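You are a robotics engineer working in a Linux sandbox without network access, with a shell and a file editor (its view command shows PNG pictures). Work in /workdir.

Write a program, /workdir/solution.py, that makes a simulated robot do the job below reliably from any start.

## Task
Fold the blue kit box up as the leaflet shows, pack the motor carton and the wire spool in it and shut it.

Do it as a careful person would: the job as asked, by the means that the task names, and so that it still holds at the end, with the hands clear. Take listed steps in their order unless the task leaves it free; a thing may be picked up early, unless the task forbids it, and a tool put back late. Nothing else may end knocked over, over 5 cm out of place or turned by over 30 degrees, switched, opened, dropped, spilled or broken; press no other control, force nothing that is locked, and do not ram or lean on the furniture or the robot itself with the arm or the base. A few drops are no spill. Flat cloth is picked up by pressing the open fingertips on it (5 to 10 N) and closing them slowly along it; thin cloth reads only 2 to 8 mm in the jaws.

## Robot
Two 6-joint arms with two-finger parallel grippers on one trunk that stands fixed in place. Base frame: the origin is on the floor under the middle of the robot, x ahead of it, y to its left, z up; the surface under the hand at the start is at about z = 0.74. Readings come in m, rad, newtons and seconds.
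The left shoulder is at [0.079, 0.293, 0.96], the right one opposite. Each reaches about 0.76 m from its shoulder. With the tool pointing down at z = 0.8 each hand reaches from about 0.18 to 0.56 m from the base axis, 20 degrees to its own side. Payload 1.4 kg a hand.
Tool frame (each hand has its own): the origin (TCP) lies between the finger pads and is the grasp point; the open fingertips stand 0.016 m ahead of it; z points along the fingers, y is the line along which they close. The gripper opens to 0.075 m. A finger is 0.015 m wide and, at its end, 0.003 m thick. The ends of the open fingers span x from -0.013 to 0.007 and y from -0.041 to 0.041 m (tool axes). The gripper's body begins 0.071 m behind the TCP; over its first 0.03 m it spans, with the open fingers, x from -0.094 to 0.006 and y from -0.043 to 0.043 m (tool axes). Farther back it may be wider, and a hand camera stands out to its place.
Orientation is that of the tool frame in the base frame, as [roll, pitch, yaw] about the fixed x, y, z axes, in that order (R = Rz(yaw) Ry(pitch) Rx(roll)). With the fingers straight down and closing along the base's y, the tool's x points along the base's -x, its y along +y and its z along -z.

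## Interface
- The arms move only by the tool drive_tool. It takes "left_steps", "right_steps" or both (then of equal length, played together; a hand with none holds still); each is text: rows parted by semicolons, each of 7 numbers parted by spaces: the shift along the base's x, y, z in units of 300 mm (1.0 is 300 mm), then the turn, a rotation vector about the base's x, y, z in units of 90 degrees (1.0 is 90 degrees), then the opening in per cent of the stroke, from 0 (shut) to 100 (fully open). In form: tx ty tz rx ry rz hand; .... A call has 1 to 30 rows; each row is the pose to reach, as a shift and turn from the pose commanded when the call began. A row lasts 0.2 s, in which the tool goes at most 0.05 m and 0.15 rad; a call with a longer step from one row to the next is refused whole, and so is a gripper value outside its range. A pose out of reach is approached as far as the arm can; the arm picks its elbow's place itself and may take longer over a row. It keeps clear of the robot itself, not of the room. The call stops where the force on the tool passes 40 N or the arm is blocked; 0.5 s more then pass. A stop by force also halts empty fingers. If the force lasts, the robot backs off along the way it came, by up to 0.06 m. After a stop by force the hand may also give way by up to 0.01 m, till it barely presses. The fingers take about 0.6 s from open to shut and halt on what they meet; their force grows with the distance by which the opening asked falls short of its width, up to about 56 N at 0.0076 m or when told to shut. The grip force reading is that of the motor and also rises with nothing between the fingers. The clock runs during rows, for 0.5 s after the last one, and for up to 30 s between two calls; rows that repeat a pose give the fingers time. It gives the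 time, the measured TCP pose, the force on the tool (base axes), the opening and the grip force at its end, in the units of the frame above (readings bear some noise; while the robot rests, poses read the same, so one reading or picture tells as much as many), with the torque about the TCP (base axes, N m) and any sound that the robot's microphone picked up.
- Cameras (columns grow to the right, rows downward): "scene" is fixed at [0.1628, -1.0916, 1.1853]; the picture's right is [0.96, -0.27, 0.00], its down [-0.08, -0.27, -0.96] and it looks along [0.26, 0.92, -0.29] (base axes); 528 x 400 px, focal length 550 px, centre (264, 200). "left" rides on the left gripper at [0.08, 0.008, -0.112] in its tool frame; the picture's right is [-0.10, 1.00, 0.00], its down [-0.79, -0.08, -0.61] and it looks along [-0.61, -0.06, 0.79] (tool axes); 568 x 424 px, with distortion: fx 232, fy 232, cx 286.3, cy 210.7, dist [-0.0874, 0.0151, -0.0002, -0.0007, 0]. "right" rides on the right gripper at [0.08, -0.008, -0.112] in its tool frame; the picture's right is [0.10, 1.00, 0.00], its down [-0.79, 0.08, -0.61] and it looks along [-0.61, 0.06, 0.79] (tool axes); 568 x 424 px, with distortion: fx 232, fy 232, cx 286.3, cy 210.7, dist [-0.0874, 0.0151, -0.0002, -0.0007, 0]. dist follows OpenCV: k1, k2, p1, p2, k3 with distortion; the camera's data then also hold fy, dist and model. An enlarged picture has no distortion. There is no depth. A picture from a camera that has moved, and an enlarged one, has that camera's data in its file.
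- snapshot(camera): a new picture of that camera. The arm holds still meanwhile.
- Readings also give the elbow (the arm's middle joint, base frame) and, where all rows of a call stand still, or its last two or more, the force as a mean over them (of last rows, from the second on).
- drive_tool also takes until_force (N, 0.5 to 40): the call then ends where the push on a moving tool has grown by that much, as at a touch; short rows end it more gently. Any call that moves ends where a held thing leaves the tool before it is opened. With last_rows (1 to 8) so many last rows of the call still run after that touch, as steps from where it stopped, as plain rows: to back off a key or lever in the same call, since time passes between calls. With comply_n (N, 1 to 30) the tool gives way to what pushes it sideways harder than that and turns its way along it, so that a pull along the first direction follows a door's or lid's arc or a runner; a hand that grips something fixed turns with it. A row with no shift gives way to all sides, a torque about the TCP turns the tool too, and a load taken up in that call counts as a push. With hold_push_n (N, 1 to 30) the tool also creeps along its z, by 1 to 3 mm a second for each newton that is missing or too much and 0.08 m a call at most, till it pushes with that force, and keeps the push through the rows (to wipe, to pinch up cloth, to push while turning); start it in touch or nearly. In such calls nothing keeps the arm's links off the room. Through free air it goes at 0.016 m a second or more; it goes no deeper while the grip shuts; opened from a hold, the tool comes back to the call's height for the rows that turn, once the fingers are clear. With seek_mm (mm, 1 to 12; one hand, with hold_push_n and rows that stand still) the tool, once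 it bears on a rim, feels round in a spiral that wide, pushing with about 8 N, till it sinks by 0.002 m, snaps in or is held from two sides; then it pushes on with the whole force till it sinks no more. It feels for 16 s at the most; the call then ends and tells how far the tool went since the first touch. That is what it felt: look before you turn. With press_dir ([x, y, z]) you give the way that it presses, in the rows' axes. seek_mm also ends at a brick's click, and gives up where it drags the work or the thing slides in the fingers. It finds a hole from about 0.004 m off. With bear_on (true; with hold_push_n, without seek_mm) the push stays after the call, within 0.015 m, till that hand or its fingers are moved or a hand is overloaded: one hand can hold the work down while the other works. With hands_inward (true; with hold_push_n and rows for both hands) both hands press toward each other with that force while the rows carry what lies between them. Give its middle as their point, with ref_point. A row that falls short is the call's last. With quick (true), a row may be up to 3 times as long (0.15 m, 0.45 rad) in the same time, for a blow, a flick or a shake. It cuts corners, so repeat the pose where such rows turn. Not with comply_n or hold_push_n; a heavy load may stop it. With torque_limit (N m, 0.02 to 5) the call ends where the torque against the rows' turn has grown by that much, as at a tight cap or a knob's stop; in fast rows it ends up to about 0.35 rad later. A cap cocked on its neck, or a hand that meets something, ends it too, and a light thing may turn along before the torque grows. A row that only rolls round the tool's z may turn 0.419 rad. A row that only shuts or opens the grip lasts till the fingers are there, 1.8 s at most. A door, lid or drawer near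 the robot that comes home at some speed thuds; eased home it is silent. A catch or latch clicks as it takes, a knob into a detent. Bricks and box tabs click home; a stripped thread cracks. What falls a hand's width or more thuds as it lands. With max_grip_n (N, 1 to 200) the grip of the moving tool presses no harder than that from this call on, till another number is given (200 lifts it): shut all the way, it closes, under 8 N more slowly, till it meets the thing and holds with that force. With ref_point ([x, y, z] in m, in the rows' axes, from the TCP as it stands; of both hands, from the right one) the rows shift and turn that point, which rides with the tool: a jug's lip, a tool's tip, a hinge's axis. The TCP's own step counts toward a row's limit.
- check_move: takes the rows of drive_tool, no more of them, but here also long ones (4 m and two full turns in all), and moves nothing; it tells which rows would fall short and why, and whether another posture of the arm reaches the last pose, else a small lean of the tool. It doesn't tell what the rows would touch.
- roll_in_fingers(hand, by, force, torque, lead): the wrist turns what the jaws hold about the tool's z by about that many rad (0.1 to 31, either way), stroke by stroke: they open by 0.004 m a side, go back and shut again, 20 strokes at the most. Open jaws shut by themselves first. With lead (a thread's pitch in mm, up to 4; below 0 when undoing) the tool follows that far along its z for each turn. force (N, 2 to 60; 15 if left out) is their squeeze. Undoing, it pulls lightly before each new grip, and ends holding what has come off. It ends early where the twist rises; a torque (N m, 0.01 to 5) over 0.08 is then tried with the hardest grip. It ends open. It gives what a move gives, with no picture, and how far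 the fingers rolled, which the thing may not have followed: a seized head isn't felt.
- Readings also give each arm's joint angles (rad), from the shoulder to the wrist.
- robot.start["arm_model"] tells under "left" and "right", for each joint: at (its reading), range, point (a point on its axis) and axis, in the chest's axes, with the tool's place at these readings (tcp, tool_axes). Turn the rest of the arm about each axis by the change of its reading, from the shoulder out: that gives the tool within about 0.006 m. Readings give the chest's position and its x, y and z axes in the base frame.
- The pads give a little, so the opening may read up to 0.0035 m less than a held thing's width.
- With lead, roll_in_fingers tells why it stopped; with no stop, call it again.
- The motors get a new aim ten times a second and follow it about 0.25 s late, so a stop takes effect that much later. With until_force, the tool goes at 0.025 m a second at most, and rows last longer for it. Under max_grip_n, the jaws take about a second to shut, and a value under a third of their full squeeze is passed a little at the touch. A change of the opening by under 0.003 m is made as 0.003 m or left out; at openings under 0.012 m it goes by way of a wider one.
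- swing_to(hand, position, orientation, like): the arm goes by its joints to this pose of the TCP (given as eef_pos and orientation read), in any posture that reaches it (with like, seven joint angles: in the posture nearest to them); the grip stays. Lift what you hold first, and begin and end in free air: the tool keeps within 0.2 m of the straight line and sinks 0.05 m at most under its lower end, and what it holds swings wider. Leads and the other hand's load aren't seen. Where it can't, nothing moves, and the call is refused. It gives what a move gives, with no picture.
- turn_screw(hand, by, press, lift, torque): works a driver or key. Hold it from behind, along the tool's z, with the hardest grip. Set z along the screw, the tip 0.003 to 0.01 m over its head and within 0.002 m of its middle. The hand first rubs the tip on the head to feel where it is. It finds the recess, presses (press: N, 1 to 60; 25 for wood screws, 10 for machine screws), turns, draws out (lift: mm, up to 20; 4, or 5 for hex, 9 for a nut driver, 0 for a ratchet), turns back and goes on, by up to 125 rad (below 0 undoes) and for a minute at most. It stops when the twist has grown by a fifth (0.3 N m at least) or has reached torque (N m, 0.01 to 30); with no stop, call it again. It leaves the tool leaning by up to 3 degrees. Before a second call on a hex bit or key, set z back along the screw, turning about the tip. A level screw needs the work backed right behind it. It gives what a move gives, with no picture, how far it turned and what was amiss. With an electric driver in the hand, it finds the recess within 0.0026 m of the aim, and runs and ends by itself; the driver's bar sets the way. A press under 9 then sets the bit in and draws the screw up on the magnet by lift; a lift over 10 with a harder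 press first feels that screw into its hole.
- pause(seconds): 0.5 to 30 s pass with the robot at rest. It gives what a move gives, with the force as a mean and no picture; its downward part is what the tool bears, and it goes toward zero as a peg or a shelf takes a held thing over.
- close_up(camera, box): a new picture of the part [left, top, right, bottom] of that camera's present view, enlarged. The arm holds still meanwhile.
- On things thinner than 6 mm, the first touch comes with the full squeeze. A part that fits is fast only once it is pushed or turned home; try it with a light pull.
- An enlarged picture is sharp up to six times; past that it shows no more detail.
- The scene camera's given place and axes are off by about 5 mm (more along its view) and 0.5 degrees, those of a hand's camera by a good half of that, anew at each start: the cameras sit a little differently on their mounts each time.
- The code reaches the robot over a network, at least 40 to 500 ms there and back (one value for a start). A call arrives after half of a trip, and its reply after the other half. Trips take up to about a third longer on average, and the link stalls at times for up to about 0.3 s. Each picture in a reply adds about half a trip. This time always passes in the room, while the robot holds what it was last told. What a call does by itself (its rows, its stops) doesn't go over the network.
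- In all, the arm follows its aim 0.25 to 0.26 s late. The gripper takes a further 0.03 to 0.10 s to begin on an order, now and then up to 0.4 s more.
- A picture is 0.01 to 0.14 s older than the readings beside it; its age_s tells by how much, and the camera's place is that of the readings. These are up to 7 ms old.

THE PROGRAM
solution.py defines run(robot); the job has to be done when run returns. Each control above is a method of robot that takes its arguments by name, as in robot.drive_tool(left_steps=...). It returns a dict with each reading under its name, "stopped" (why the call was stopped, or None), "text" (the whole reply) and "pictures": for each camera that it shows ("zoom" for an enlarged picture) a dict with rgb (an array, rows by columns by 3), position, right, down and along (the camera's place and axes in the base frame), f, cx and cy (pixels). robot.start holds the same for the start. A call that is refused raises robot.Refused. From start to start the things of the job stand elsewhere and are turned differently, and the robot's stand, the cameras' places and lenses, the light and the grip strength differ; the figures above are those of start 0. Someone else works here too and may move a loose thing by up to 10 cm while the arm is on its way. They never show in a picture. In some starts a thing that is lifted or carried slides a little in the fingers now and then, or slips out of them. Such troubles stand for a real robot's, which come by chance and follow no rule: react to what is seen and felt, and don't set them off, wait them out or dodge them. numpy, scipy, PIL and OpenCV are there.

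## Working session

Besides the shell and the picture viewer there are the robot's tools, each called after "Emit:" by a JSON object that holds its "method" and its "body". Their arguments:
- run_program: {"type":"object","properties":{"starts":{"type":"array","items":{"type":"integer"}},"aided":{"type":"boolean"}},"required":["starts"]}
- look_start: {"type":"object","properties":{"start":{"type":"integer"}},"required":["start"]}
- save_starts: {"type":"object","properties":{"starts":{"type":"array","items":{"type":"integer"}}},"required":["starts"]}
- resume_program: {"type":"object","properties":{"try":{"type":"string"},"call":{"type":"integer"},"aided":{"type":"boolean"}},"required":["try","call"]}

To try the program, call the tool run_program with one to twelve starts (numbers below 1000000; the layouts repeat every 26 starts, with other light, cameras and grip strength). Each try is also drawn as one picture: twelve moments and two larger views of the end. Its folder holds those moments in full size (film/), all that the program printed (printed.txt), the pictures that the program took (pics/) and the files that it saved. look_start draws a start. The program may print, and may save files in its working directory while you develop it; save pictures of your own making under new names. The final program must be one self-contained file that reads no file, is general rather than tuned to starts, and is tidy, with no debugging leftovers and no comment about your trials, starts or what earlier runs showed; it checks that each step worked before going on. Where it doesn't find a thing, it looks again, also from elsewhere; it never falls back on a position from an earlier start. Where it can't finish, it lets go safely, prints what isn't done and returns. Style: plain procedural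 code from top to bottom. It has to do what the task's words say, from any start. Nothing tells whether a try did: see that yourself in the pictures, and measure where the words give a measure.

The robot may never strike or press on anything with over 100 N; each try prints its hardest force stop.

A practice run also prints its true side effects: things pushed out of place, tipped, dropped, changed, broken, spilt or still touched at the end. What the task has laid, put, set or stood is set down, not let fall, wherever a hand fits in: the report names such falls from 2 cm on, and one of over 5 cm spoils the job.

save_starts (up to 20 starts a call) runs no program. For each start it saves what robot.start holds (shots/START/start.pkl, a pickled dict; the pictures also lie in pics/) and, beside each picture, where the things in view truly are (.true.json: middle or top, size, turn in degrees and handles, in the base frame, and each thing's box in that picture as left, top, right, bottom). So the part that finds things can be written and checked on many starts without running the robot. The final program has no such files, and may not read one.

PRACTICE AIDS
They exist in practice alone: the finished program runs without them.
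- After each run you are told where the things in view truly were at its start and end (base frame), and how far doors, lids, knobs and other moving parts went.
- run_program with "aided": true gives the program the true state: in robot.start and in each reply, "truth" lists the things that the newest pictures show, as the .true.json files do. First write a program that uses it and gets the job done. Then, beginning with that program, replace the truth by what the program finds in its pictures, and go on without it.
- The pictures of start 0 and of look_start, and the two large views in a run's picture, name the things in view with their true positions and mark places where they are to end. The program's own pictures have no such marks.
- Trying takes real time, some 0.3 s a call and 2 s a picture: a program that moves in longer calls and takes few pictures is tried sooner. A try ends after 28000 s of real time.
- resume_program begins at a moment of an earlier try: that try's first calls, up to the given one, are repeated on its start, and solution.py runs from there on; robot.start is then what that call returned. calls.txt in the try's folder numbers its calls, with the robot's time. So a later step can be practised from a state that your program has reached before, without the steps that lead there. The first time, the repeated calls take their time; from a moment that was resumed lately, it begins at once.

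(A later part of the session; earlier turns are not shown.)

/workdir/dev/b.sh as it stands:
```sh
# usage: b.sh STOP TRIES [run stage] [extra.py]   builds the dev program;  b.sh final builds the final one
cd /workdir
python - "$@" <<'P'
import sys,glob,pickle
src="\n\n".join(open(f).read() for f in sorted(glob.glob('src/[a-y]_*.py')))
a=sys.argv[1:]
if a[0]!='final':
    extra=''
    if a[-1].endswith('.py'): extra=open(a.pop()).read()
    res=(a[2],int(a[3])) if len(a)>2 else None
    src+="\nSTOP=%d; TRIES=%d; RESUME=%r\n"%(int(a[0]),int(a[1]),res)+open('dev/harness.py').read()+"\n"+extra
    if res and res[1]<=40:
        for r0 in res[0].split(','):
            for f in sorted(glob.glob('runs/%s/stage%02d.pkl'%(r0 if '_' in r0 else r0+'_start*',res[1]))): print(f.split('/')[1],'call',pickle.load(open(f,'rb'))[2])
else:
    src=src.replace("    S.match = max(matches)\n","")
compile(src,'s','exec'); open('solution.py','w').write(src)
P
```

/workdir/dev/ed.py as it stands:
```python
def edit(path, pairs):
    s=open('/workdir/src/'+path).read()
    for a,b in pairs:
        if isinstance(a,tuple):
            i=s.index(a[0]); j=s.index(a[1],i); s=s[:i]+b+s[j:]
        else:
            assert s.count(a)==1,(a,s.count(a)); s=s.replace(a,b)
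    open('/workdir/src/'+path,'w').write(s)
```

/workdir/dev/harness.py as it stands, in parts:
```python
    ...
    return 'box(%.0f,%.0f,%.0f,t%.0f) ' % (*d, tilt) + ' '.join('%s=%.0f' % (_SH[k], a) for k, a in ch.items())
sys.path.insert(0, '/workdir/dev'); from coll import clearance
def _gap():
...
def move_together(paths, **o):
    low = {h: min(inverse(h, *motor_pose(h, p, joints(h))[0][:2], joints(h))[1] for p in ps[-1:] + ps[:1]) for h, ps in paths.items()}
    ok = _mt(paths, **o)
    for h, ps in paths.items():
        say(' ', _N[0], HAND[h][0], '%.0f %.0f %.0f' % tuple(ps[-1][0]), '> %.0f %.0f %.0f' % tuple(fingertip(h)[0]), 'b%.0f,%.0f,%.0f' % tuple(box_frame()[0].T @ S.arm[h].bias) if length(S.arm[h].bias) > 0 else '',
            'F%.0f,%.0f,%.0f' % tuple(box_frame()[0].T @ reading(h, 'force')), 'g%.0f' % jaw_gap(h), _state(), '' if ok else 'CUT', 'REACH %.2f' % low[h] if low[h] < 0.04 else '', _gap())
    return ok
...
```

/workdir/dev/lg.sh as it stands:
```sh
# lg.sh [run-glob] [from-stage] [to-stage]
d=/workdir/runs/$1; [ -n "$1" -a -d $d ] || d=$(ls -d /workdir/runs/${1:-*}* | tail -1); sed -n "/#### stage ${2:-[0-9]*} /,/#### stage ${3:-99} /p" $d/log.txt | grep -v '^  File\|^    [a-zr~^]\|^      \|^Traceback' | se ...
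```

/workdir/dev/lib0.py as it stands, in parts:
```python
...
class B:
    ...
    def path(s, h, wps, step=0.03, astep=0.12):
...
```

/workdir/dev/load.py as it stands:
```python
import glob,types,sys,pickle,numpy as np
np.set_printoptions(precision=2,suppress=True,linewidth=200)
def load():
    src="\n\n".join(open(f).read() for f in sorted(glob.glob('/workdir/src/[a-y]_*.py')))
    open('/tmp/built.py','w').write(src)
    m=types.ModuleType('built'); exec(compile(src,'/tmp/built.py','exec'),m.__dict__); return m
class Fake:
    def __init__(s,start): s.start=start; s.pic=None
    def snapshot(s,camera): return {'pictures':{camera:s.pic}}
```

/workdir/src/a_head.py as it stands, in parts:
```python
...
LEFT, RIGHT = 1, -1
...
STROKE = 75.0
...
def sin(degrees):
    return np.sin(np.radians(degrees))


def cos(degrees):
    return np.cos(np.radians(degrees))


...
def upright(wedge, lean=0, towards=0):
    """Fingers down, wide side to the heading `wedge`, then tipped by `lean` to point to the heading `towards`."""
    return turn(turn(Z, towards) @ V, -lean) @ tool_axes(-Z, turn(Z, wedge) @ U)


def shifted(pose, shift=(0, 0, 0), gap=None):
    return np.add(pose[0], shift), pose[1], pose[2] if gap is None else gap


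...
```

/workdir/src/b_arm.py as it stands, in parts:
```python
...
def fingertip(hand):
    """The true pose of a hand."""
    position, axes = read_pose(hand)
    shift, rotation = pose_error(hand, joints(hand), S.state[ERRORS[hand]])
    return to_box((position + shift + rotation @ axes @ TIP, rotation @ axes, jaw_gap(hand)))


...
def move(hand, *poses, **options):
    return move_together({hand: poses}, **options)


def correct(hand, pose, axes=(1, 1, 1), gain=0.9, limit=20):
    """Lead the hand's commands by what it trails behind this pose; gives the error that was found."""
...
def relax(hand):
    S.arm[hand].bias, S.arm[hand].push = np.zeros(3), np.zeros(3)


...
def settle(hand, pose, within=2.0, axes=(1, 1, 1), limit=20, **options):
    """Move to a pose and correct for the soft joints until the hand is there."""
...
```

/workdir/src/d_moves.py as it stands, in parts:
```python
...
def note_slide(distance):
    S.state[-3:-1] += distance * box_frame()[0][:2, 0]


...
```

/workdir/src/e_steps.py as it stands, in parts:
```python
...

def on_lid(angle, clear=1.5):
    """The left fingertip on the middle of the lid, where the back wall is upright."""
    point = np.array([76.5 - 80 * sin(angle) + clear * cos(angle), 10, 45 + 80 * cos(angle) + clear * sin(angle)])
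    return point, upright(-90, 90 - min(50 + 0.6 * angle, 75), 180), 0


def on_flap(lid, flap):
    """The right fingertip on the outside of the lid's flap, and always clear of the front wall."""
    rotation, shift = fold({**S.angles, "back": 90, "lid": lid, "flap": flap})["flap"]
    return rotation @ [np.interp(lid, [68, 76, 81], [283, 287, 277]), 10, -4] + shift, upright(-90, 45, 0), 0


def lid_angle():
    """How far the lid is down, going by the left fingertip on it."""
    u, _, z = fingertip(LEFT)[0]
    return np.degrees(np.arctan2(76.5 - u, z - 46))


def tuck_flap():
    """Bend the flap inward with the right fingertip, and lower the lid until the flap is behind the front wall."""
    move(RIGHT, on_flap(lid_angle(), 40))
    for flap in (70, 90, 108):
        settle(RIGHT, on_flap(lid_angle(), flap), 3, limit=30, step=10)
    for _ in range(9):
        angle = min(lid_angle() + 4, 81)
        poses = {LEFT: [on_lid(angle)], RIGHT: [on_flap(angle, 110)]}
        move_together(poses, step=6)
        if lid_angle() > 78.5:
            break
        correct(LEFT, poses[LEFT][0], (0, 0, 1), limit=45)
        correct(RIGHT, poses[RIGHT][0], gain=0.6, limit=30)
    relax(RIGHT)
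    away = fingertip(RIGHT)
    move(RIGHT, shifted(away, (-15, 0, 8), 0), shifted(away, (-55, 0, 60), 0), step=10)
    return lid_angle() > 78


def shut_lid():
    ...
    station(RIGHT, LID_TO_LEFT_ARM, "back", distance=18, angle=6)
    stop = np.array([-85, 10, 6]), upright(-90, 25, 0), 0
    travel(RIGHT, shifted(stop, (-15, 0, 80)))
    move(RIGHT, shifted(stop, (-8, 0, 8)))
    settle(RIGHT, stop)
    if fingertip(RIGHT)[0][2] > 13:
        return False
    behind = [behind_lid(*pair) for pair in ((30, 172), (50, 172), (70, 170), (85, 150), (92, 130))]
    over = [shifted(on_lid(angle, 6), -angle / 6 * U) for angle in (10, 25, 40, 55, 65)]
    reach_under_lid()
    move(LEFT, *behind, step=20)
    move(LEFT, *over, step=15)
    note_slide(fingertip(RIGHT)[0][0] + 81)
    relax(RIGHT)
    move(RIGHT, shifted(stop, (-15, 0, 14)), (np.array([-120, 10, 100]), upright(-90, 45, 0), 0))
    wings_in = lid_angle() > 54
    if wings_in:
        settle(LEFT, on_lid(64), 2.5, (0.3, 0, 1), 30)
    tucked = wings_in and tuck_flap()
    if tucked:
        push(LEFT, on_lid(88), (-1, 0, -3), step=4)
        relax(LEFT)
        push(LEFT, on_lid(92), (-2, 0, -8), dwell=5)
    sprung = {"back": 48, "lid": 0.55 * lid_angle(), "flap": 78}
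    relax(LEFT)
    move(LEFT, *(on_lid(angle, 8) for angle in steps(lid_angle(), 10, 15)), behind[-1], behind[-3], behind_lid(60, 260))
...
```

```bash
cd /workdir; cat > /tmp/e.py <<'E'
import sys; sys.path.insert(0,'/workdir/dev')
from ed import edit
edit('e_steps.py', [
(("def on_lid(", "def on_flap("), '''def on_lid(angle, clear=1.5):
    """The open left hand with one fingertip on the lid; once that is low, the other one stops the back wall."""
    point = np.array([76.5 - 65 * sin(angle) + clear * cos(angle), 10, 45 + 65 * cos(angle) + clear * sin(angle)])
    lean = np.degrees(np.arccos((78 - point[0]) / STROKE)) if angle > 60 and clear < 2 else 30
    return point + STROKE / 2 * np.array([cos(lean), 0, -sin(lean)]), upright(-90, lean, 180), STROKE


'''),
('''    u, _, z = fingertip(LEFT)[0]
''','''    middle, axes, gap = fingertip(LEFT)
    u, _, z = min(middle + gap / 2 * axes[:, 1], middle - gap / 2 * axes[:, 1], key=lambda point: point[0])
'''),
("for flap in (70, 90, 108):", "for flap in (70, 92, 114):"),
("on_flap(angle, 110)", "on_flap(angle, 116)"),
("angle = min(lid_angle() + 4, 81)", "angle = np.clip(lid_angle() + 4, 62, 81)"),
("correct(LEFT, poses[LEFT][0], (0, 0, 1), limit=45)", "correct(LEFT, poses[LEFT][0], (0.7, 0, 1), limit=35)"),
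("settle(LEFT, on_lid(64), 2.5, (0.3, 0, 1), 30)", "settle(LEFT, on_lid(64), 2.5, (1, 0, 1), 30, step=8)"),
("over = [shifted(on_lid(angle, 6), -angle / 6 * U) for angle in (10, 25, 40, 55, 65)]", "over = [shifted(on_lid(angle, 5), -angle / 6 * U) for angle in (10, 25, 40, 55, 65)]"),
])
E
python /tmp/e.py; sh dev/b.sh 24 2 090 23; sed -n 1,60p dev/dry.py
```

```text
090_start1 call 540
090_start11 call 533
090_start13 call 516
090_start15 call 558
090_start2 call 560
090_start3 call 531
090_start5 call 579
090_start8 call 552
"""kinematic dry run: python dev/dry.py first last [start]  -> reach and arm gap margins"""
import sys,pickle,inspect as I; sys.path.insert(0,'dev')
from load import *
from coll import *
def dry(first,last,start=14,patch=None,quiet=False,off=(0,0,0),gaplim=30,reachlim=0.1):
    m=load(); S=m.S; m.begin(Fake(pickle.load(open('shots/%d/start.pkl'%start,'rb'))))
    Q={h:m.joints(h) for h in (1,-1)}; log=[]; cur=[0]
    m.joints=lambda h:Q[h]; m.read_pose=lambda h:m.forward(h,Q[h])[:2]
    def jaw(h):
        f=[x.function for x in I.stack()[1:3]]
        return 9 if f[0]=='holds_wall' and S.arm[h].command[2]<12 and cur[0]>=13 and abs(m.read_pose(h)[0][1])<250 else m.ITEMS['carton' if h==1 else 'spool'].width if f[0]=='holds_item' else 2 if f[0]=='holds_card' else S.arm[h].command[2]
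    m.jaw_gap=jaw
    def drive(targets,step=30,dwell=0,**o):
        rows={h:m.make_rows(h,p,step) for h,p in targets.items()}; gap=low=999; rch=min(m.inverse(h,*p[:2],m.inverse(h,*rows[h][-1][:2],Q[h])[0] if p is ps[-1] else None)[1] for h,ps in targets.items() for p in ps); which=9
        for i in range(max(map(len,rows.values()))):
            for h,r in rows.items():
                row=r[min(i,len(r)-1)]; Q[h],mg=m.inverse(h,row[0],row[1],Q[h]); S.arm[h].command=row
                low=min(low,body_gap(m.forward,h,Q[h]))
                if mg<rch+0.001 or mg<0.001: rch=min(mg,rch); which=int(np.minimum(Q[h]-S.arm[h].limits[0],S.arm[h].limits[1]-Q[h]).argmin())
            gap=min(gap,clearance(m.forward,Q[1],Q[-1]))
        st=[x for x in I.stack() if x.filename=='/tmp/built.py'][::-1]
        log.append((cur[0],'>'.join('%s:%d'%(x.function,x.lineno) if n==len([y for y in st if y.function=='<lambda>']) else x.function for n,x in enumerate(st) if x.function not in('<lambda>','move','move_together')),''.join(m.HAND[h][0] for h in rows),gap,rch,which,low)); return True
    m.drive=drive
    def look(h,*u,**o):
        if cur[0]==5 and S.angles['right side']==0: pass
        return True
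    S.matched=100; m.look=look; m.find_item=lambda h,n,near,*a:np.r_[near[:2],20]
    S.state[-3:]=np.add(m.LENGTHWISE,off); S.items={n:np.r_[i.aside,20] for n,i in m.ITEMS.items()}
    pu=m.push
    def push(h,p,f,**o):
        S.clicks+=cur[0]>=13 and p[0][2]>40; return pu(h,p,0*np.array(f),**o)
    m.push=push
    if patch: patch(m)
    for n,(t,step) in enumerate(m.STEPS[:last]):
        cur[0]=n
        if n<5: continue
        if n==5: m.park(1); m.park(-1)
        if not step() and not quiet and n>=first: print(n,'returned False')
    out=[l for l in log if l[0]>=first and (l[3]<gaplim or l[4]<reachlim or l[6]<25)]
    if not quiet:
        for l in out: print('%d %s %s'%l[:3],'GAP %.0f'%l[3] if l[3]<gaplim else '','REACH %.2f j%d'%l[4:6] if l[4]<reachlim else '','BODY %.0f'%l[6] if l[6]<25 else '')
    return m,log
if __name__=='__main__': dry(*map(int,sys.argv[1:]))
```

```bash
cd /workdir; sed -n '/^def on_lid/,/^STEPS/p' src/e_steps.py; tail -c 300 solution.py | head -3; grep -n "^STOP" solution.py; python dev/dry.py 23 24
```

```text
def on_lid(angle, clear=1.5):
    """The open left hand with one fingertip on the lid; once that is low, the other one stops the back wall."""
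    point = np.array([76.5 - 65 * sin(angle) + clear * cos(angle), 10, 45 + 65 * cos(angle) + clear * sin(angle)])
    lean = np.degrees(np.arccos((78 - point[0]) / STROKE)) if angle > 60 and clear < 2 else 30
    return point + STROKE / 2 * np.array([cos(lean), 0, -sin(lean)]), upright(-90, lean, 180), STROKE


def on_flap(lid, flap):
    """The right fingertip on the outside of the lid's flap, and always clear of the front wall."""
    rotation, shift = fold({**S.angles, "back": 90, "lid": lid, "flap": flap})["flap"]
    return rotation @ [np.interp(lid, [68, 76, 81], [283, 287, 277]), 10, -4] + shift, upright(-90, 45, 0), 0


def lid_angle():
    """How far the lid is down, going by the left fingertip on it."""
    middle, axes, gap = fingertip(LEFT)
    u, _, z = min(middle + gap / 2 * axes[:, 1], middle - gap / 2 * axes[:, 1], key=lambda point: point[0])
    return np.degrees(np.arctan2(76.5 - u, z - 46))


def tuck_flap():
    """Bend the flap inward with the right fingertip, and lower the lid until the flap is behind the front wall."""
    move(RIGHT, on_flap(lid_angle(), 40))
    for flap in (70, 92, 114):
        settle(RIGHT, on_flap(lid_angle(), flap), 3, limit=30, step=10)
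    for _ in range(9):
        angle = np.clip(lid_angle() + 4, 62, 81)
        poses = {LEFT: [on_lid(angle)], RIGHT: [on_flap(angle, 116)]}
        move_together(poses, step=6)
        if lid_angle() > 78.5:
            break
        correct(LEFT, poses[LEFT][0], (0.7, 0, 1), limit=35)
        correct(RIGHT, poses[RIGHT][0], gain=0.6, limit=30)
    relax(RIGHT)
    away = fingertip(RIGHT)
    move(RIGHT, shifted(away, (-15, 0, 8), 0), shifted(away, (-55, 0, 60), 0), step=10)
    return lid_angle() > 78


def shut_lid():
    """Push the lid over with the left hand, while the right one stops the box and then tucks the flap in."""
    park(LEFT)
    station(RIGHT, LID_TO_LEFT_ARM, "back", distance=18, angle=6)
    stop = np.array([-85, 10, 6]), upright(-90, 25, 0), 0
    travel(RIGHT, shifted(stop, (-15, 0, 80)))
    move(RIGHT, shifted(stop, (-8, 0, 8)))
    settle(RIGHT, stop)
    if fingertip(RIGHT)[0][2] > 13:
        return False
    behind = [behind_lid(*pair) for pair in ((30, 172), (50, 172), (70, 170), (85, 150), (92, 130))]
    over = [shifted(on_lid(angle, 5), -angle / 6 * U) for angle in (10, 25, 40, 55, 65)]
    reach_under_lid()
    move(LEFT, *behind, step=20)
    move(LEFT, *over, step=15)
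    note_slide(fingertip(RIGHT)[0][0] + 81)
    relax(RIGHT)
    move(RIGHT, shifted(stop, (-15, 0, 14)), (np.array([-120, 10, 100]), upright(-90, 45, 0), 0))
    wings_in = lid_angle() > 54
    if wings_in:
        settle(LEFT, on_lid(64), 2.5, (1, 0, 1), 30, step=8)
    tucked = wings_in and tuck_flap()
    if tucked:
        push(LEFT, on_lid(88), (-1, 0, -3), step=4)
        relax(LEFT)
        push(LEFT, on_lid(92), (-2, 0, -8), dwell=5)
    sprung = {"back": 48, "lid": 0.55 * lid_angle(), "flap": 78}
    relax(LEFT)
    move(LEFT, *(on_lid(angle, 8) for angle in steps(lid_angle(), 10, 15)), behind[-1], behind[-3], behind_lid(60, 260))
    park(LEFT)
    S.angles.update(back=88, lid=92, flap=87)
    shut = tucked and is_seen(RIGHT, "lid") and S.angles["back"] > 80 and S.angles["lid"] > 84
    if not shut:
        S.angles.update(sprung)
        inspect(RIGHT, "back", "lid")
    park(RIGHT)
    return shut


STEPS = [
ber += 1
        pickle.dump(({k: v for k, v in vars(S).items() if k != 'robot'}, number, _N[0]), open('stage%02d.pkl' % number, 'wb'))
    say('#### end', number, 'call', _N[0], 'time', S.reply['time'], 'real %.0f' % (time.time() - t0))
1578:STOP=24; TRIES=2; RESUME=('090', 23)
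```

Emit:
{"method": "resume_program", "body": {"try": "090_start1", "call": 540, "aided": true}}

```text
start 1: the program ran to its end; ended at 1304 s after 101 calls; force stops 0; side effects: none; picture: runs/091_start1/film.png
truly, at the start (base frame, m): blue kit box middle [0.402, 0.103, 0.741], turned -92.0 degrees; motor carton middle [0.411, 0.32, 0.754], turned 168.0 degrees; blue kit box inside top [0.404, 0.103, 0.743], turned -92.0 degrees; wire spool middle [0.464, -0.167, 0.753], turned -125.0 degrees; blue kit box left front ear middle [0.305, 0.213, 0.741], turned to -0.0 degrees (shut 90.0, open 0.0); blue kit box left side middle [0.405, 0.211, 0.741], turned to 0.0 degrees (shut 90.0, open 0.0); blue kit box front wall middle [0.304, 0.105, 0.741], turned to -0.0 degrees (shut 90.0, open 0.0); blue kit box wall top middle [0.279, 0.106, 0.741], turned to -0.0 degrees (shut 90.0, open 0.0); blue kit box inner wall middle [0.254, 0.107, 0.741], turned to -0.0 degrees (shut 90.0, open 0.0); blue kit box left back ear middle [0.503, 0.208, 0.741], turned to 0.0 degrees (shut 90.0, open 0.0); blue kit box back wall middle [0.5, 0.1, 0.741], turned to -0.0 degrees (shut 90.0, open 0.0); blue kit box right front ear middle [0.299, -0.002, 0.741], turned to -0.0 degrees (shut 90.0, open 0.0); blue kit box right side middle [0.399, -0.006, 0.741], turned to 0.0 degrees (shut 90.0, open 0.0); blue kit box left lid wing middle [0.599, 0.195, 0.741], turned to 0.0 degrees (shut 90.0, open 0.0); blue kit box right back ear middle [0.497, -0.008, 0.741], turned to 0.0 degrees (shut 90.0, open 0.0); blue kit box lid middle [0.593, 0.097, 0.741], turned to 0.0 degrees (shut 90.0, open 0.0)
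truly, at the end (base frame, m): blue kit box middle [0.442, -0.08, 0.741], turned 16.0 degrees; motor carton middle [0.406, -0.076, 0.757], turned -164.0 degrees; blue kit box inside top [0.441, -0.078, 0.743], turned 16.0 degrees; wire spool middle [0.476, -0.073, 0.756], turned -125.0 degrees; blue kit box left front ear middle [0.405, -0.166, 0.763], turned to 89.6 degrees (shut 90.0, open 0.0); blue kit box wall top middle [0.462, -0.15, 0.785], turned to 84.4 degrees (shut 90.0, open 0.0); blue kit box front wall middle [0.463, -0.153, 0.763], turned to 89.3 degrees (shut 90.0, open 0.0); blue kit box left side middle [0.359, -0.103, 0.763], turned to 90.4 degrees (shut 90.0, open 0.0); blue kit box inner wall middle [0.461, -0.147, 0.764], turned to 94.6 degrees (shut 90.0, open 0.0); blue kit box left lid wing middle [0.339, -0.021, 0.848], turned to 88.7 degrees (shut 90.0, open 0.0); blue kit box right front ear middle [0.519, -0.134, 0.763], turned to 89.5 degrees (shut 90.0, open 0.0); blue kit box lid middle [0.414, 0.017, 0.846], turned to 41.9 degrees (shut 90.0, open 0.0); blue kit box lid flap middle [0.419, -0.001, 0.924], turned to 64.2 degrees (shut 90.0, open 0.0); blue kit box left back ear middle [0.362, -0.026, 0.763], turned to 90.4 degrees (shut 90.0, open 0.0); blue kit box right lid wing middle [0.498, 0.024, 0.848], turned to 89.7 degrees (shut 90.0, open 0.0); blue kit box right side middle [0.525, -0.056, 0.763], turned to 89.5 degrees (shut 90.0, open 0.0)
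truly, parts that move: blue kit box left front ear turns from 90 (shut) to 0 (open) degrees: -0 at the start, -19.5 to 156 on the way, 89.6 at the end; blue kit box left side turns from 90 (shut) to 0 (open) degrees: 0 at the start, -0.1 to 143.1 on the way, 90.4 at the end; blue kit box front wall turns from 90 (shut) to 0 (open) degrees: -0 at the start, -0 to 90.8 on the way, 89.3 at the end; blue kit box wall top turns from 90 (shut) to 0 (open) degrees: -0 at the start, -0 to 94.4 on the way, 84.4 at the end; blue kit box inner wall turns from 90 (shut) to 0 (open) degrees: -0 at the start, -0 to 125 on the way, 94.6 at the end; blue kit box left back ear turns from 90 (shut) to 0 (open) degrees: 0 at the start, -19.5 to 163.7 on the way, 90.4 at the end; blue kit box back wall turns from 90 (shut) to 0 (open) degrees: -0 at the start, -1.2 to 90.7 on the way, 50.6 at the end; blue kit box right front ear turns from 90 (shut) to 0 (open) degrees: -0 at the start, -29 to 157.4 on the way, 89.5 at the end
from ('090_start1', 23)
stage 23 Unfinished('dev limit')
FAILED stage 23 shut the lid call 641
end 23 calls 641 retries ['23 x3']
```

```bash
cd /workdir; sh dev/lg.sh 091_start1 23 | sed -n '16,62p' | cut -c1-130
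```

```text
 555 r travel -100 10 86 > -100 11 88  
 556 r -93 10 14 > -97 8 17 F1,4,1 g0  
 557 r -85 10 6 > -86 8 9 F0,2,1 g0  
 558 r -85 10 6 > -86 10 6 b1,2,-3 F-1,0,1 g0  
 559 l travel 342 10 151 > 342 10 152  
 560 l 247 10 21 > 250 10 20 F0,-1,-1 g0  
 561 l 79 10 132 > 83 11 133 F1,2,0 g0 box(-6,-0,0,t0) lid=10 bk=79 
 562 l 41 10 58 > 48 10 61 F4,3,1 g75 box(-6,-0,0,t0) lid=58 beR=92 bk=91 
 563 r -120 10 100 > -117 9 103 F3,6,-0 g0 box(-3,-0,0,t0) 
 564 l 48 10 52 > 43 9 56 F-2,-1,1 g75 box(-9,-2,0,t0) 
 565 l 48 10 52 > 46 9 55 b5,-0,-4 F-0,-1,2 g75 box(-9,-2,0,t0) beR=90 
 566 l 48 10 52 > 48 8 54 b8,-0,-7 F-1,-0,1 g75 box(-9,-2,0,t0) lid=57 
 567 r -69 10 114 > -70 9 110 F1,4,-1 g0 box(-9,-2,0,t0) 
 568 r -66 10 104 > -69 8 104 F-1,-3,0 g0 box(-9,-2,0,t0) flap=84 
 569 r -61 10 98 > -65 9 98 F-1,-2,2 g0 box(-7,-1,-1,t0) flap=91 lid=59 
 570 r -61 10 98 > -63 8 97 b3,1,0 F-2,-5,-1 g0 box(-7,-1,-1,t0) flap=96 
 571 r -55 10 94 > -58 9 92 b3,1,0 F-3,-2,-0 g0 box(-7,-1,-1,t0) flap=111 
 572 r -55 10 94 > -55 10 92 b6,2,2 F-3,-2,0 g0 box(-7,-1,-1,t0) flap=117 
 573 l 48 10 51 > 49 8 53 b8,-0,-7 F1,0,2 g75 box(-7,-1,-1,t0) 
 573 r -57 10 85 > -55 10 91 b6,2,2 F-2,0,1 g0 box(-7,-1,-1,t0) 
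 574 l 48 10 51 > 49 8 53 b7,0,-9 F2,1,3 g75 box(-7,-1,-1,t0) 
 574 r -57 10 84 > -55 10 85 b5,2,-2 F-2,0,0 g0 box(-7,-1,-1,t0) 
 575 l 48 10 51 > 49 8 52 b6,0,-10 F3,2,4 g75 box(-7,-1,-1,t0) 
 575 r -57 10 84 > -56 11 84 b4,2,-3 F0,5,1 g0 box(-7,-1,-1,t0) 
 576 l 48 10 50 > 48 8 51 b6,0,-11 F2,2,3 g75 box(-7,-1,-1,t0) lid=62 
 576 r -58 10 81 > -57 11 82 b3,2,-3 F-1,-2,0 g0 box(-7,-1,-1,t0) 
 577 l 47 10 49 > 48 8 49 b5,-0,-12 F4,3,2 g75 box(-7,-1,-1,t0) lid=64 bk=89 
 577 r -59 10 78 > -58 12 77 b2,1,-3 F-1,1,0 g0 box(-7,-1,-1,t0) 
 578 l 47 10 48 > 47 8 48 b5,-0,-12 F5,2,3 g75 box(-7,-1,-1,t0) flap=115 
 578 r -60 10 73 > -60 11 72 b2,0,-2 F-0,0,-1 g0 box(-7,-1,-1,t0) 
 579 l 47 10 46 > 46 8 46 b5,-0,-12 F3,0,2 g75 box(-7,-1,-1,t0) lid=68 
 579 r -60 10 67 > -61 11 66 b2,-1,-2 F-0,3,0 g0 box(-7,-1,-1,t0) 
 580 l 46 10 44 > 46 8 44 b5,-0,-12 F3,2,2 g75 box(-7,-1,-1,t0) flap=117 lid=71 
 580 r -61 10 60 > -61 10 60 b2,-1,-2 F-1,1,0 g0 box(-7,-1,-1,t0) 
 581 l 46 10 42 > 46 8 42 b5,-0,-12 F1,2,2 g75 box(-7,-1,-1,t0) lid=74 
 581 r -61 10 55 > -61 10 54 b2,-1,-2 F-2,1,0 g0 box(-7,-1,-1,t0) 
 582 r -116 10 114 > -114 11 113 F0,1,-1 g0 box(-7,-1,-1,t0) flap=80 
 583 l 213 10 223 > 212 12 220 F2,2,-1 g0 box(-20,2,1,t0) lid=42 
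 584 l travel 371 17 150 > 370 15 151 box(-20,2,1,t0) 
 585 r travel -67 84 106 > -67 82 106 box(-20,2,1,t0) bk=50 
LOOK 586 r 250/0.78 ok [434.1 -76.5 104.7] err [-0.1 0.4 0.4] lid 40/42 bk 51/50 cpu1.7
 587 r travel -190 157 150 > -187 159 148  
 588 l 390 4 160 > 389 4 157 F-1,-1,-2 g0  
 589 r -187 159 158 > -187 159 156 F0,1,-0 g0  
#### again 23 call 589
 590 r travel -65 85 106 > -67 85 110  
LOOK 591 r 238/0.78 ok [434.4 -76.4 104.5] err [0.1 0.5 0.2] bk 52/50 cpu1.1
```

```bash
cd /workdir; cat > /tmp/e.py <<'E'
import sys; sys.path.insert(0,'/workdir/dev')
from ed import edit
edit('e_steps.py', [
(("    for _ in range(9):\n        angle = np.clip", "        move_together(poses, step=6)"), '''    for _ in range(14):
        angle = np.clip(lid_angle(), 58, 78)
        poses = {LEFT: [on_lid(angle + 5)], RIGHT: [on_flap(angle + 2.5, 114)]}
'''),
(("    note_slide(fingertip(RIGHT)[0][0] + 81)", "    tucked = wings_in"), '''    note_slide(fingertip(RIGHT)[0][0] + 81)
    wings_in = lid_angle() > 54
    if wings_in:
        settle(LEFT, on_lid(64), 2, (1, 0, 1), 30, step=8)
        note_slide(fingertip(RIGHT)[0][0] + 81)
    relax(RIGHT)
    move(RIGHT, shifted(stop, (-15, 0, 14)), (np.array([-120, 10, 100]), upright(-90, 45, 0), 0))
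'''),
("for flap in (70, 92, 114):", "for flap in (70, 92, 112):"),
])
E
python /tmp/e.py; sh dev/b.sh 24 2 090 23 >/dev/null
```

```text
(no output)
```

Emit:
{"method": "resume_program", "body": {"try": "090_start1", "call": 540, "aided": true}}

```text
start 1: the program ran to its end; ended at 1211 s after 47 calls; force stops 0; side effects: none; picture: runs/092_start1/film.png
truly, at the start (base frame, m): blue kit box middle [0.402, 0.103, 0.741], turned -92.0 degrees; motor carton middle [0.411, 0.32, 0.754], turned 168.0 degrees; blue kit box inside top [0.404, 0.103, 0.743], turned -92.0 degrees; wire spool middle [0.464, -0.167, 0.753], turned -125.0 degrees; blue kit box left front ear middle [0.305, 0.213, 0.741], turned to -0.0 degrees (shut 90.0, open 0.0); blue kit box left side middle [0.405, 0.211, 0.741], turned to 0.0 degrees (shut 90.0, open 0.0); blue kit box front wall middle [0.304, 0.105, 0.741], turned to -0.0 degrees (shut 90.0, open 0.0); blue kit box wall top middle [0.279, 0.106, 0.741], turned to -0.0 degrees (shut 90.0, open 0.0); blue kit box inner wall middle [0.254, 0.107, 0.741], turned to -0.0 degrees (shut 90.0, open 0.0); blue kit box left back ear middle [0.503, 0.208, 0.741], turned to 0.0 degrees (shut 90.0, open 0.0); blue kit box back wall middle [0.5, 0.1, 0.741], turned to -0.0 degrees (shut 90.0, open 0.0); blue kit box right front ear middle [0.299, -0.002, 0.741], turned to -0.0 degrees (shut 90.0, open 0.0); blue kit box right side middle [0.399, -0.006, 0.741], turned to 0.0 degrees (shut 90.0, open 0.0); blue kit box left lid wing middle [0.599, 0.195, 0.741], turned to 0.0 degrees (shut 90.0, open 0.0); blue kit box right back ear middle [0.497, -0.008, 0.741], turned to 0.0 degrees (shut 90.0, open 0.0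); blue kit box lid middle [0.593, 0.097, 0.741], turned to 0.0 degrees (shut 90.0, open 0.0)
truly, at the end (base frame, m): blue kit box middle [0.434, -0.054, 0.741], turned 14.0 degrees; motor carton middle [0.399, -0.05, 0.757], turned -166.0 degrees; blue kit box inside top [0.434, -0.053, 0.743], turned 14.0 degrees; wire spool middle [0.469, -0.05, 0.756], turned -128.0 degrees; blue kit box wall top middle [0.452, -0.126, 0.785], turned to 85.9 degrees (shut 90.0, open 0.0); blue kit box front wall middle [0.452, -0.129, 0.763], turned to 89.3 degrees (shut 90.0, open 0.0); blue kit box lid flap middle [0.45, -0.118, 0.771], turned to 87.7 degrees (shut 90.0, open 0.0); blue kit box inner wall middle [0.451, -0.122, 0.764], turned to 93.1 degrees (shut 90.0, open 0.0); blue kit box left side middle [0.35, -0.075, 0.763], turned to 90.4 degrees (shut 90.0, open 0.0); blue kit box left lid wing middle [0.353, -0.07, 0.77], turned to 88.7 degrees (shut 90.0, open 0.0); blue kit box lid middle [0.433, -0.047, 0.787], turned to 91.4 degrees (shut 90.0, open 0.0); blue kit box left back ear middle [0.357, 0.003, 0.763], turned to 89.4 degrees (shut 90.0, open 0.0); blue kit box back wall middle [0.416, 0.021, 0.763], turned to 86.9 degrees (shut 90.0, open 0.0); blue kit box right lid wing middle [0.513, -0.031, 0.77], turned to 89.7 degrees (shut 90.0, open 0.0); blue kit box right back ear middle [0.478, 0.032, 0.763], turned to 89.3 degrees (shut 90.0, open 0.0); blue kit box right side middle [0.519, -0.034, 0.763], turned to 89.5 degrees (shut 90.0, open 0.0)
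truly, parts that move: blue kit box left front ear turns from 90 (shut) to 0 (open) degrees: -0 at the start, -0 to 89.6 on the way, 89.6 at the end; blue kit box left side turns from 90 (shut) to 0 (open) degrees: 0 at the start, 0 to 90.5 on the way, 90.4 at the end; blue kit box front wall turns from 90 (shut) to 0 (open) degrees: -0 at the start, -0 to 90 on the way, 89.3 at the end; blue kit box wall top turns from 90 (shut) to 0 (open) degrees: -0 at the start, -0 to 88.2 on the way, 85.9 at the end; blue kit box inner wall turns from 90 (shut) to 0 (open) degrees: -0 at the start, -0 to 93.1 on the way, 93.1 at the end; blue kit box left back ear turns from 90 (shut) to 0 (open) degrees: 0 at the start, 0 to 95.6 on the way, 89.4 at the end; blue kit box back wall turns from 90 (shut) to 0 (open) degrees: -0 at the start, -0 to 90.7 on the way, 86.9 at the end; blue kit box right front ear turns from 90 (shut) to 0 (open) degrees: -0 at the start, -0 to -0 on the way, -0 at the end
from ('090_start1', 23)
end 24 calls 587 retries []
```

```bash
cd /workdir; sh dev/lg.sh 092_start1 23 | sed -n '22,62p' | cut -c1-130
```

```text
 561 l 247 10 21 > 250 11 19 F1,-3,-3 g0  
 562 l 79 10 132 > 83 11 135 F1,-1,1 g0 box(-7,-1,-1,t0) lid=10 bk=78 
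 563 l 41 10 58 > 48 10 60 F2,2,2 g75 box(-7,-1,0,t0) lid=59 beR=92 bk=91 
 564 l 48 10 52 > 48 10 52 F1,0,2 g75 box(-2,-1,0,t0) lid=63 
 565 r -120 10 100 > -118 10 101 F2,6,0 g0 box(-2,-1,0,t0) 
 566 r -72 10 108 > -73 12 104 F-3,-6,-1 g0 box(-2,-1,0,t0) 
 567 r -69 10 97 > -71 9 100 F-0,-0,0 g0 box(-2,-1,0,t0) 
 568 r -69 10 97 > -69 9 97 b2,1,-2 F-1,-2,0 g0 box(-2,-1,0,t0) 
 569 r -64 10 92 > -65 10 92 b2,1,-2 F-2,-5,1 g0 box(-2,-1,0,t0) flap=84 beR=90 
 570 r -57 10 88 > -62 8 89 b2,1,-2 F-3,-4,0 g0 box(-2,-1,0,t0) flap=95 
 571 r -57 10 88 > -58 11 83 b5,2,-3 F-2,2,1 g0 box(-2,-1,0,t0) flap=107 
 572 r -57 10 88 > -58 11 85 b6,1,2 F-3,-3,-1 g0 box(-2,-1,0,t0) 
 573 r -57 10 88 > -57 9 88 b7,0,5 F-2,1,0 g0 box(-2,-1,0,t0) 
 574 l 47 10 49 > 50 10 53 F2,1,1 g75 box(-2,-1,0,t0) 
 574 r -58 10 83 > -57 9 88 b7,0,5 F-2,-3,-0 g0 box(-2,-1,0,t0) 
 575 l 47 10 49 > 48 10 50 b-1,-0,-4 F3,2,3 g75 box(-2,-1,0,t0) lid=66 
 575 r -58 10 84 > -58 8 87 b6,1,1 F-1,-1,0 g0 box(-2,-1,0,t0) 
 576 l 47 10 47 > 46 10 47 b-2,-0,-6 F3,2,2 g75 box(-2,-1,0,t0) lid=70 
 576 r -60 10 77 > -60 9 79 b5,2,-1 F-3,0,0 g0 box(-2,-1,0,t0) 
 577 l 46 10 44 > 46 10 45 b-2,0,-6 F2,1,2 g75 box(-2,-1,0,t0) lid=74 
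 577 r -61 10 65 > -62 9 67 b6,3,-2 F-3,0,1 g0 box(-2,-1,0,t0) 
 578 l 46 10 41 > 45 10 41 b-1,0,-8 F2,1,2 g75 box(-2,-1,0,t0) lid=79 bk=88 
 578 r -62 10 57 > -62 10 56 b6,3,-3 F-2,1,0 g0 box(-2,-1,0,t0) 
 579 l 45 10 37 > 44 10 40 b-1,0,-7 F4,2,2 g75 box(-2,-1,0,t0) bk=90 
 579 r -64 10 54 > -64 10 52 b6,3,-2 F-2,-1,-1 g0 box(-2,-1,0,t0) 
 580 r -119 10 112 > -115 11 110 F-0,-0,0 g0 box(-2,-1,0,t0) flap=96 
 581 l 45 10 31 > 43 10 26 b-1,0,-7 F3,1,4 g75 box(-2,-1,0,t0) flap=88 lid=92 
 582 l 45 10 27 > 43 10 24 F2,0,7 g75 box(-2,-1,0,t0) 
 583 l 213 10 223 > 211 11 220 F-0,1,-1 g0  beL=89 bk=87 
 584 l travel 372 18 150 > 373 17 152  
 585 r travel -67 84 106 > -67 83 107  
LOOK 586 r 180/0.80 ok [431. -60.5 103.2] err [-0.3 -0.5 -0.1] beL 96/89 lid 96/91 cpu0.9
 587 r travel -210 153 150 > -206 153 149  
#### end 24 call 587 time 1211.0 real 53
```

```bash
cd /workdir; sh dev/b.sh final; grep -n "S.match\|dev\b" solution.py; wc solution.py
```

```text
 1576  8876 69159 solution.py
```

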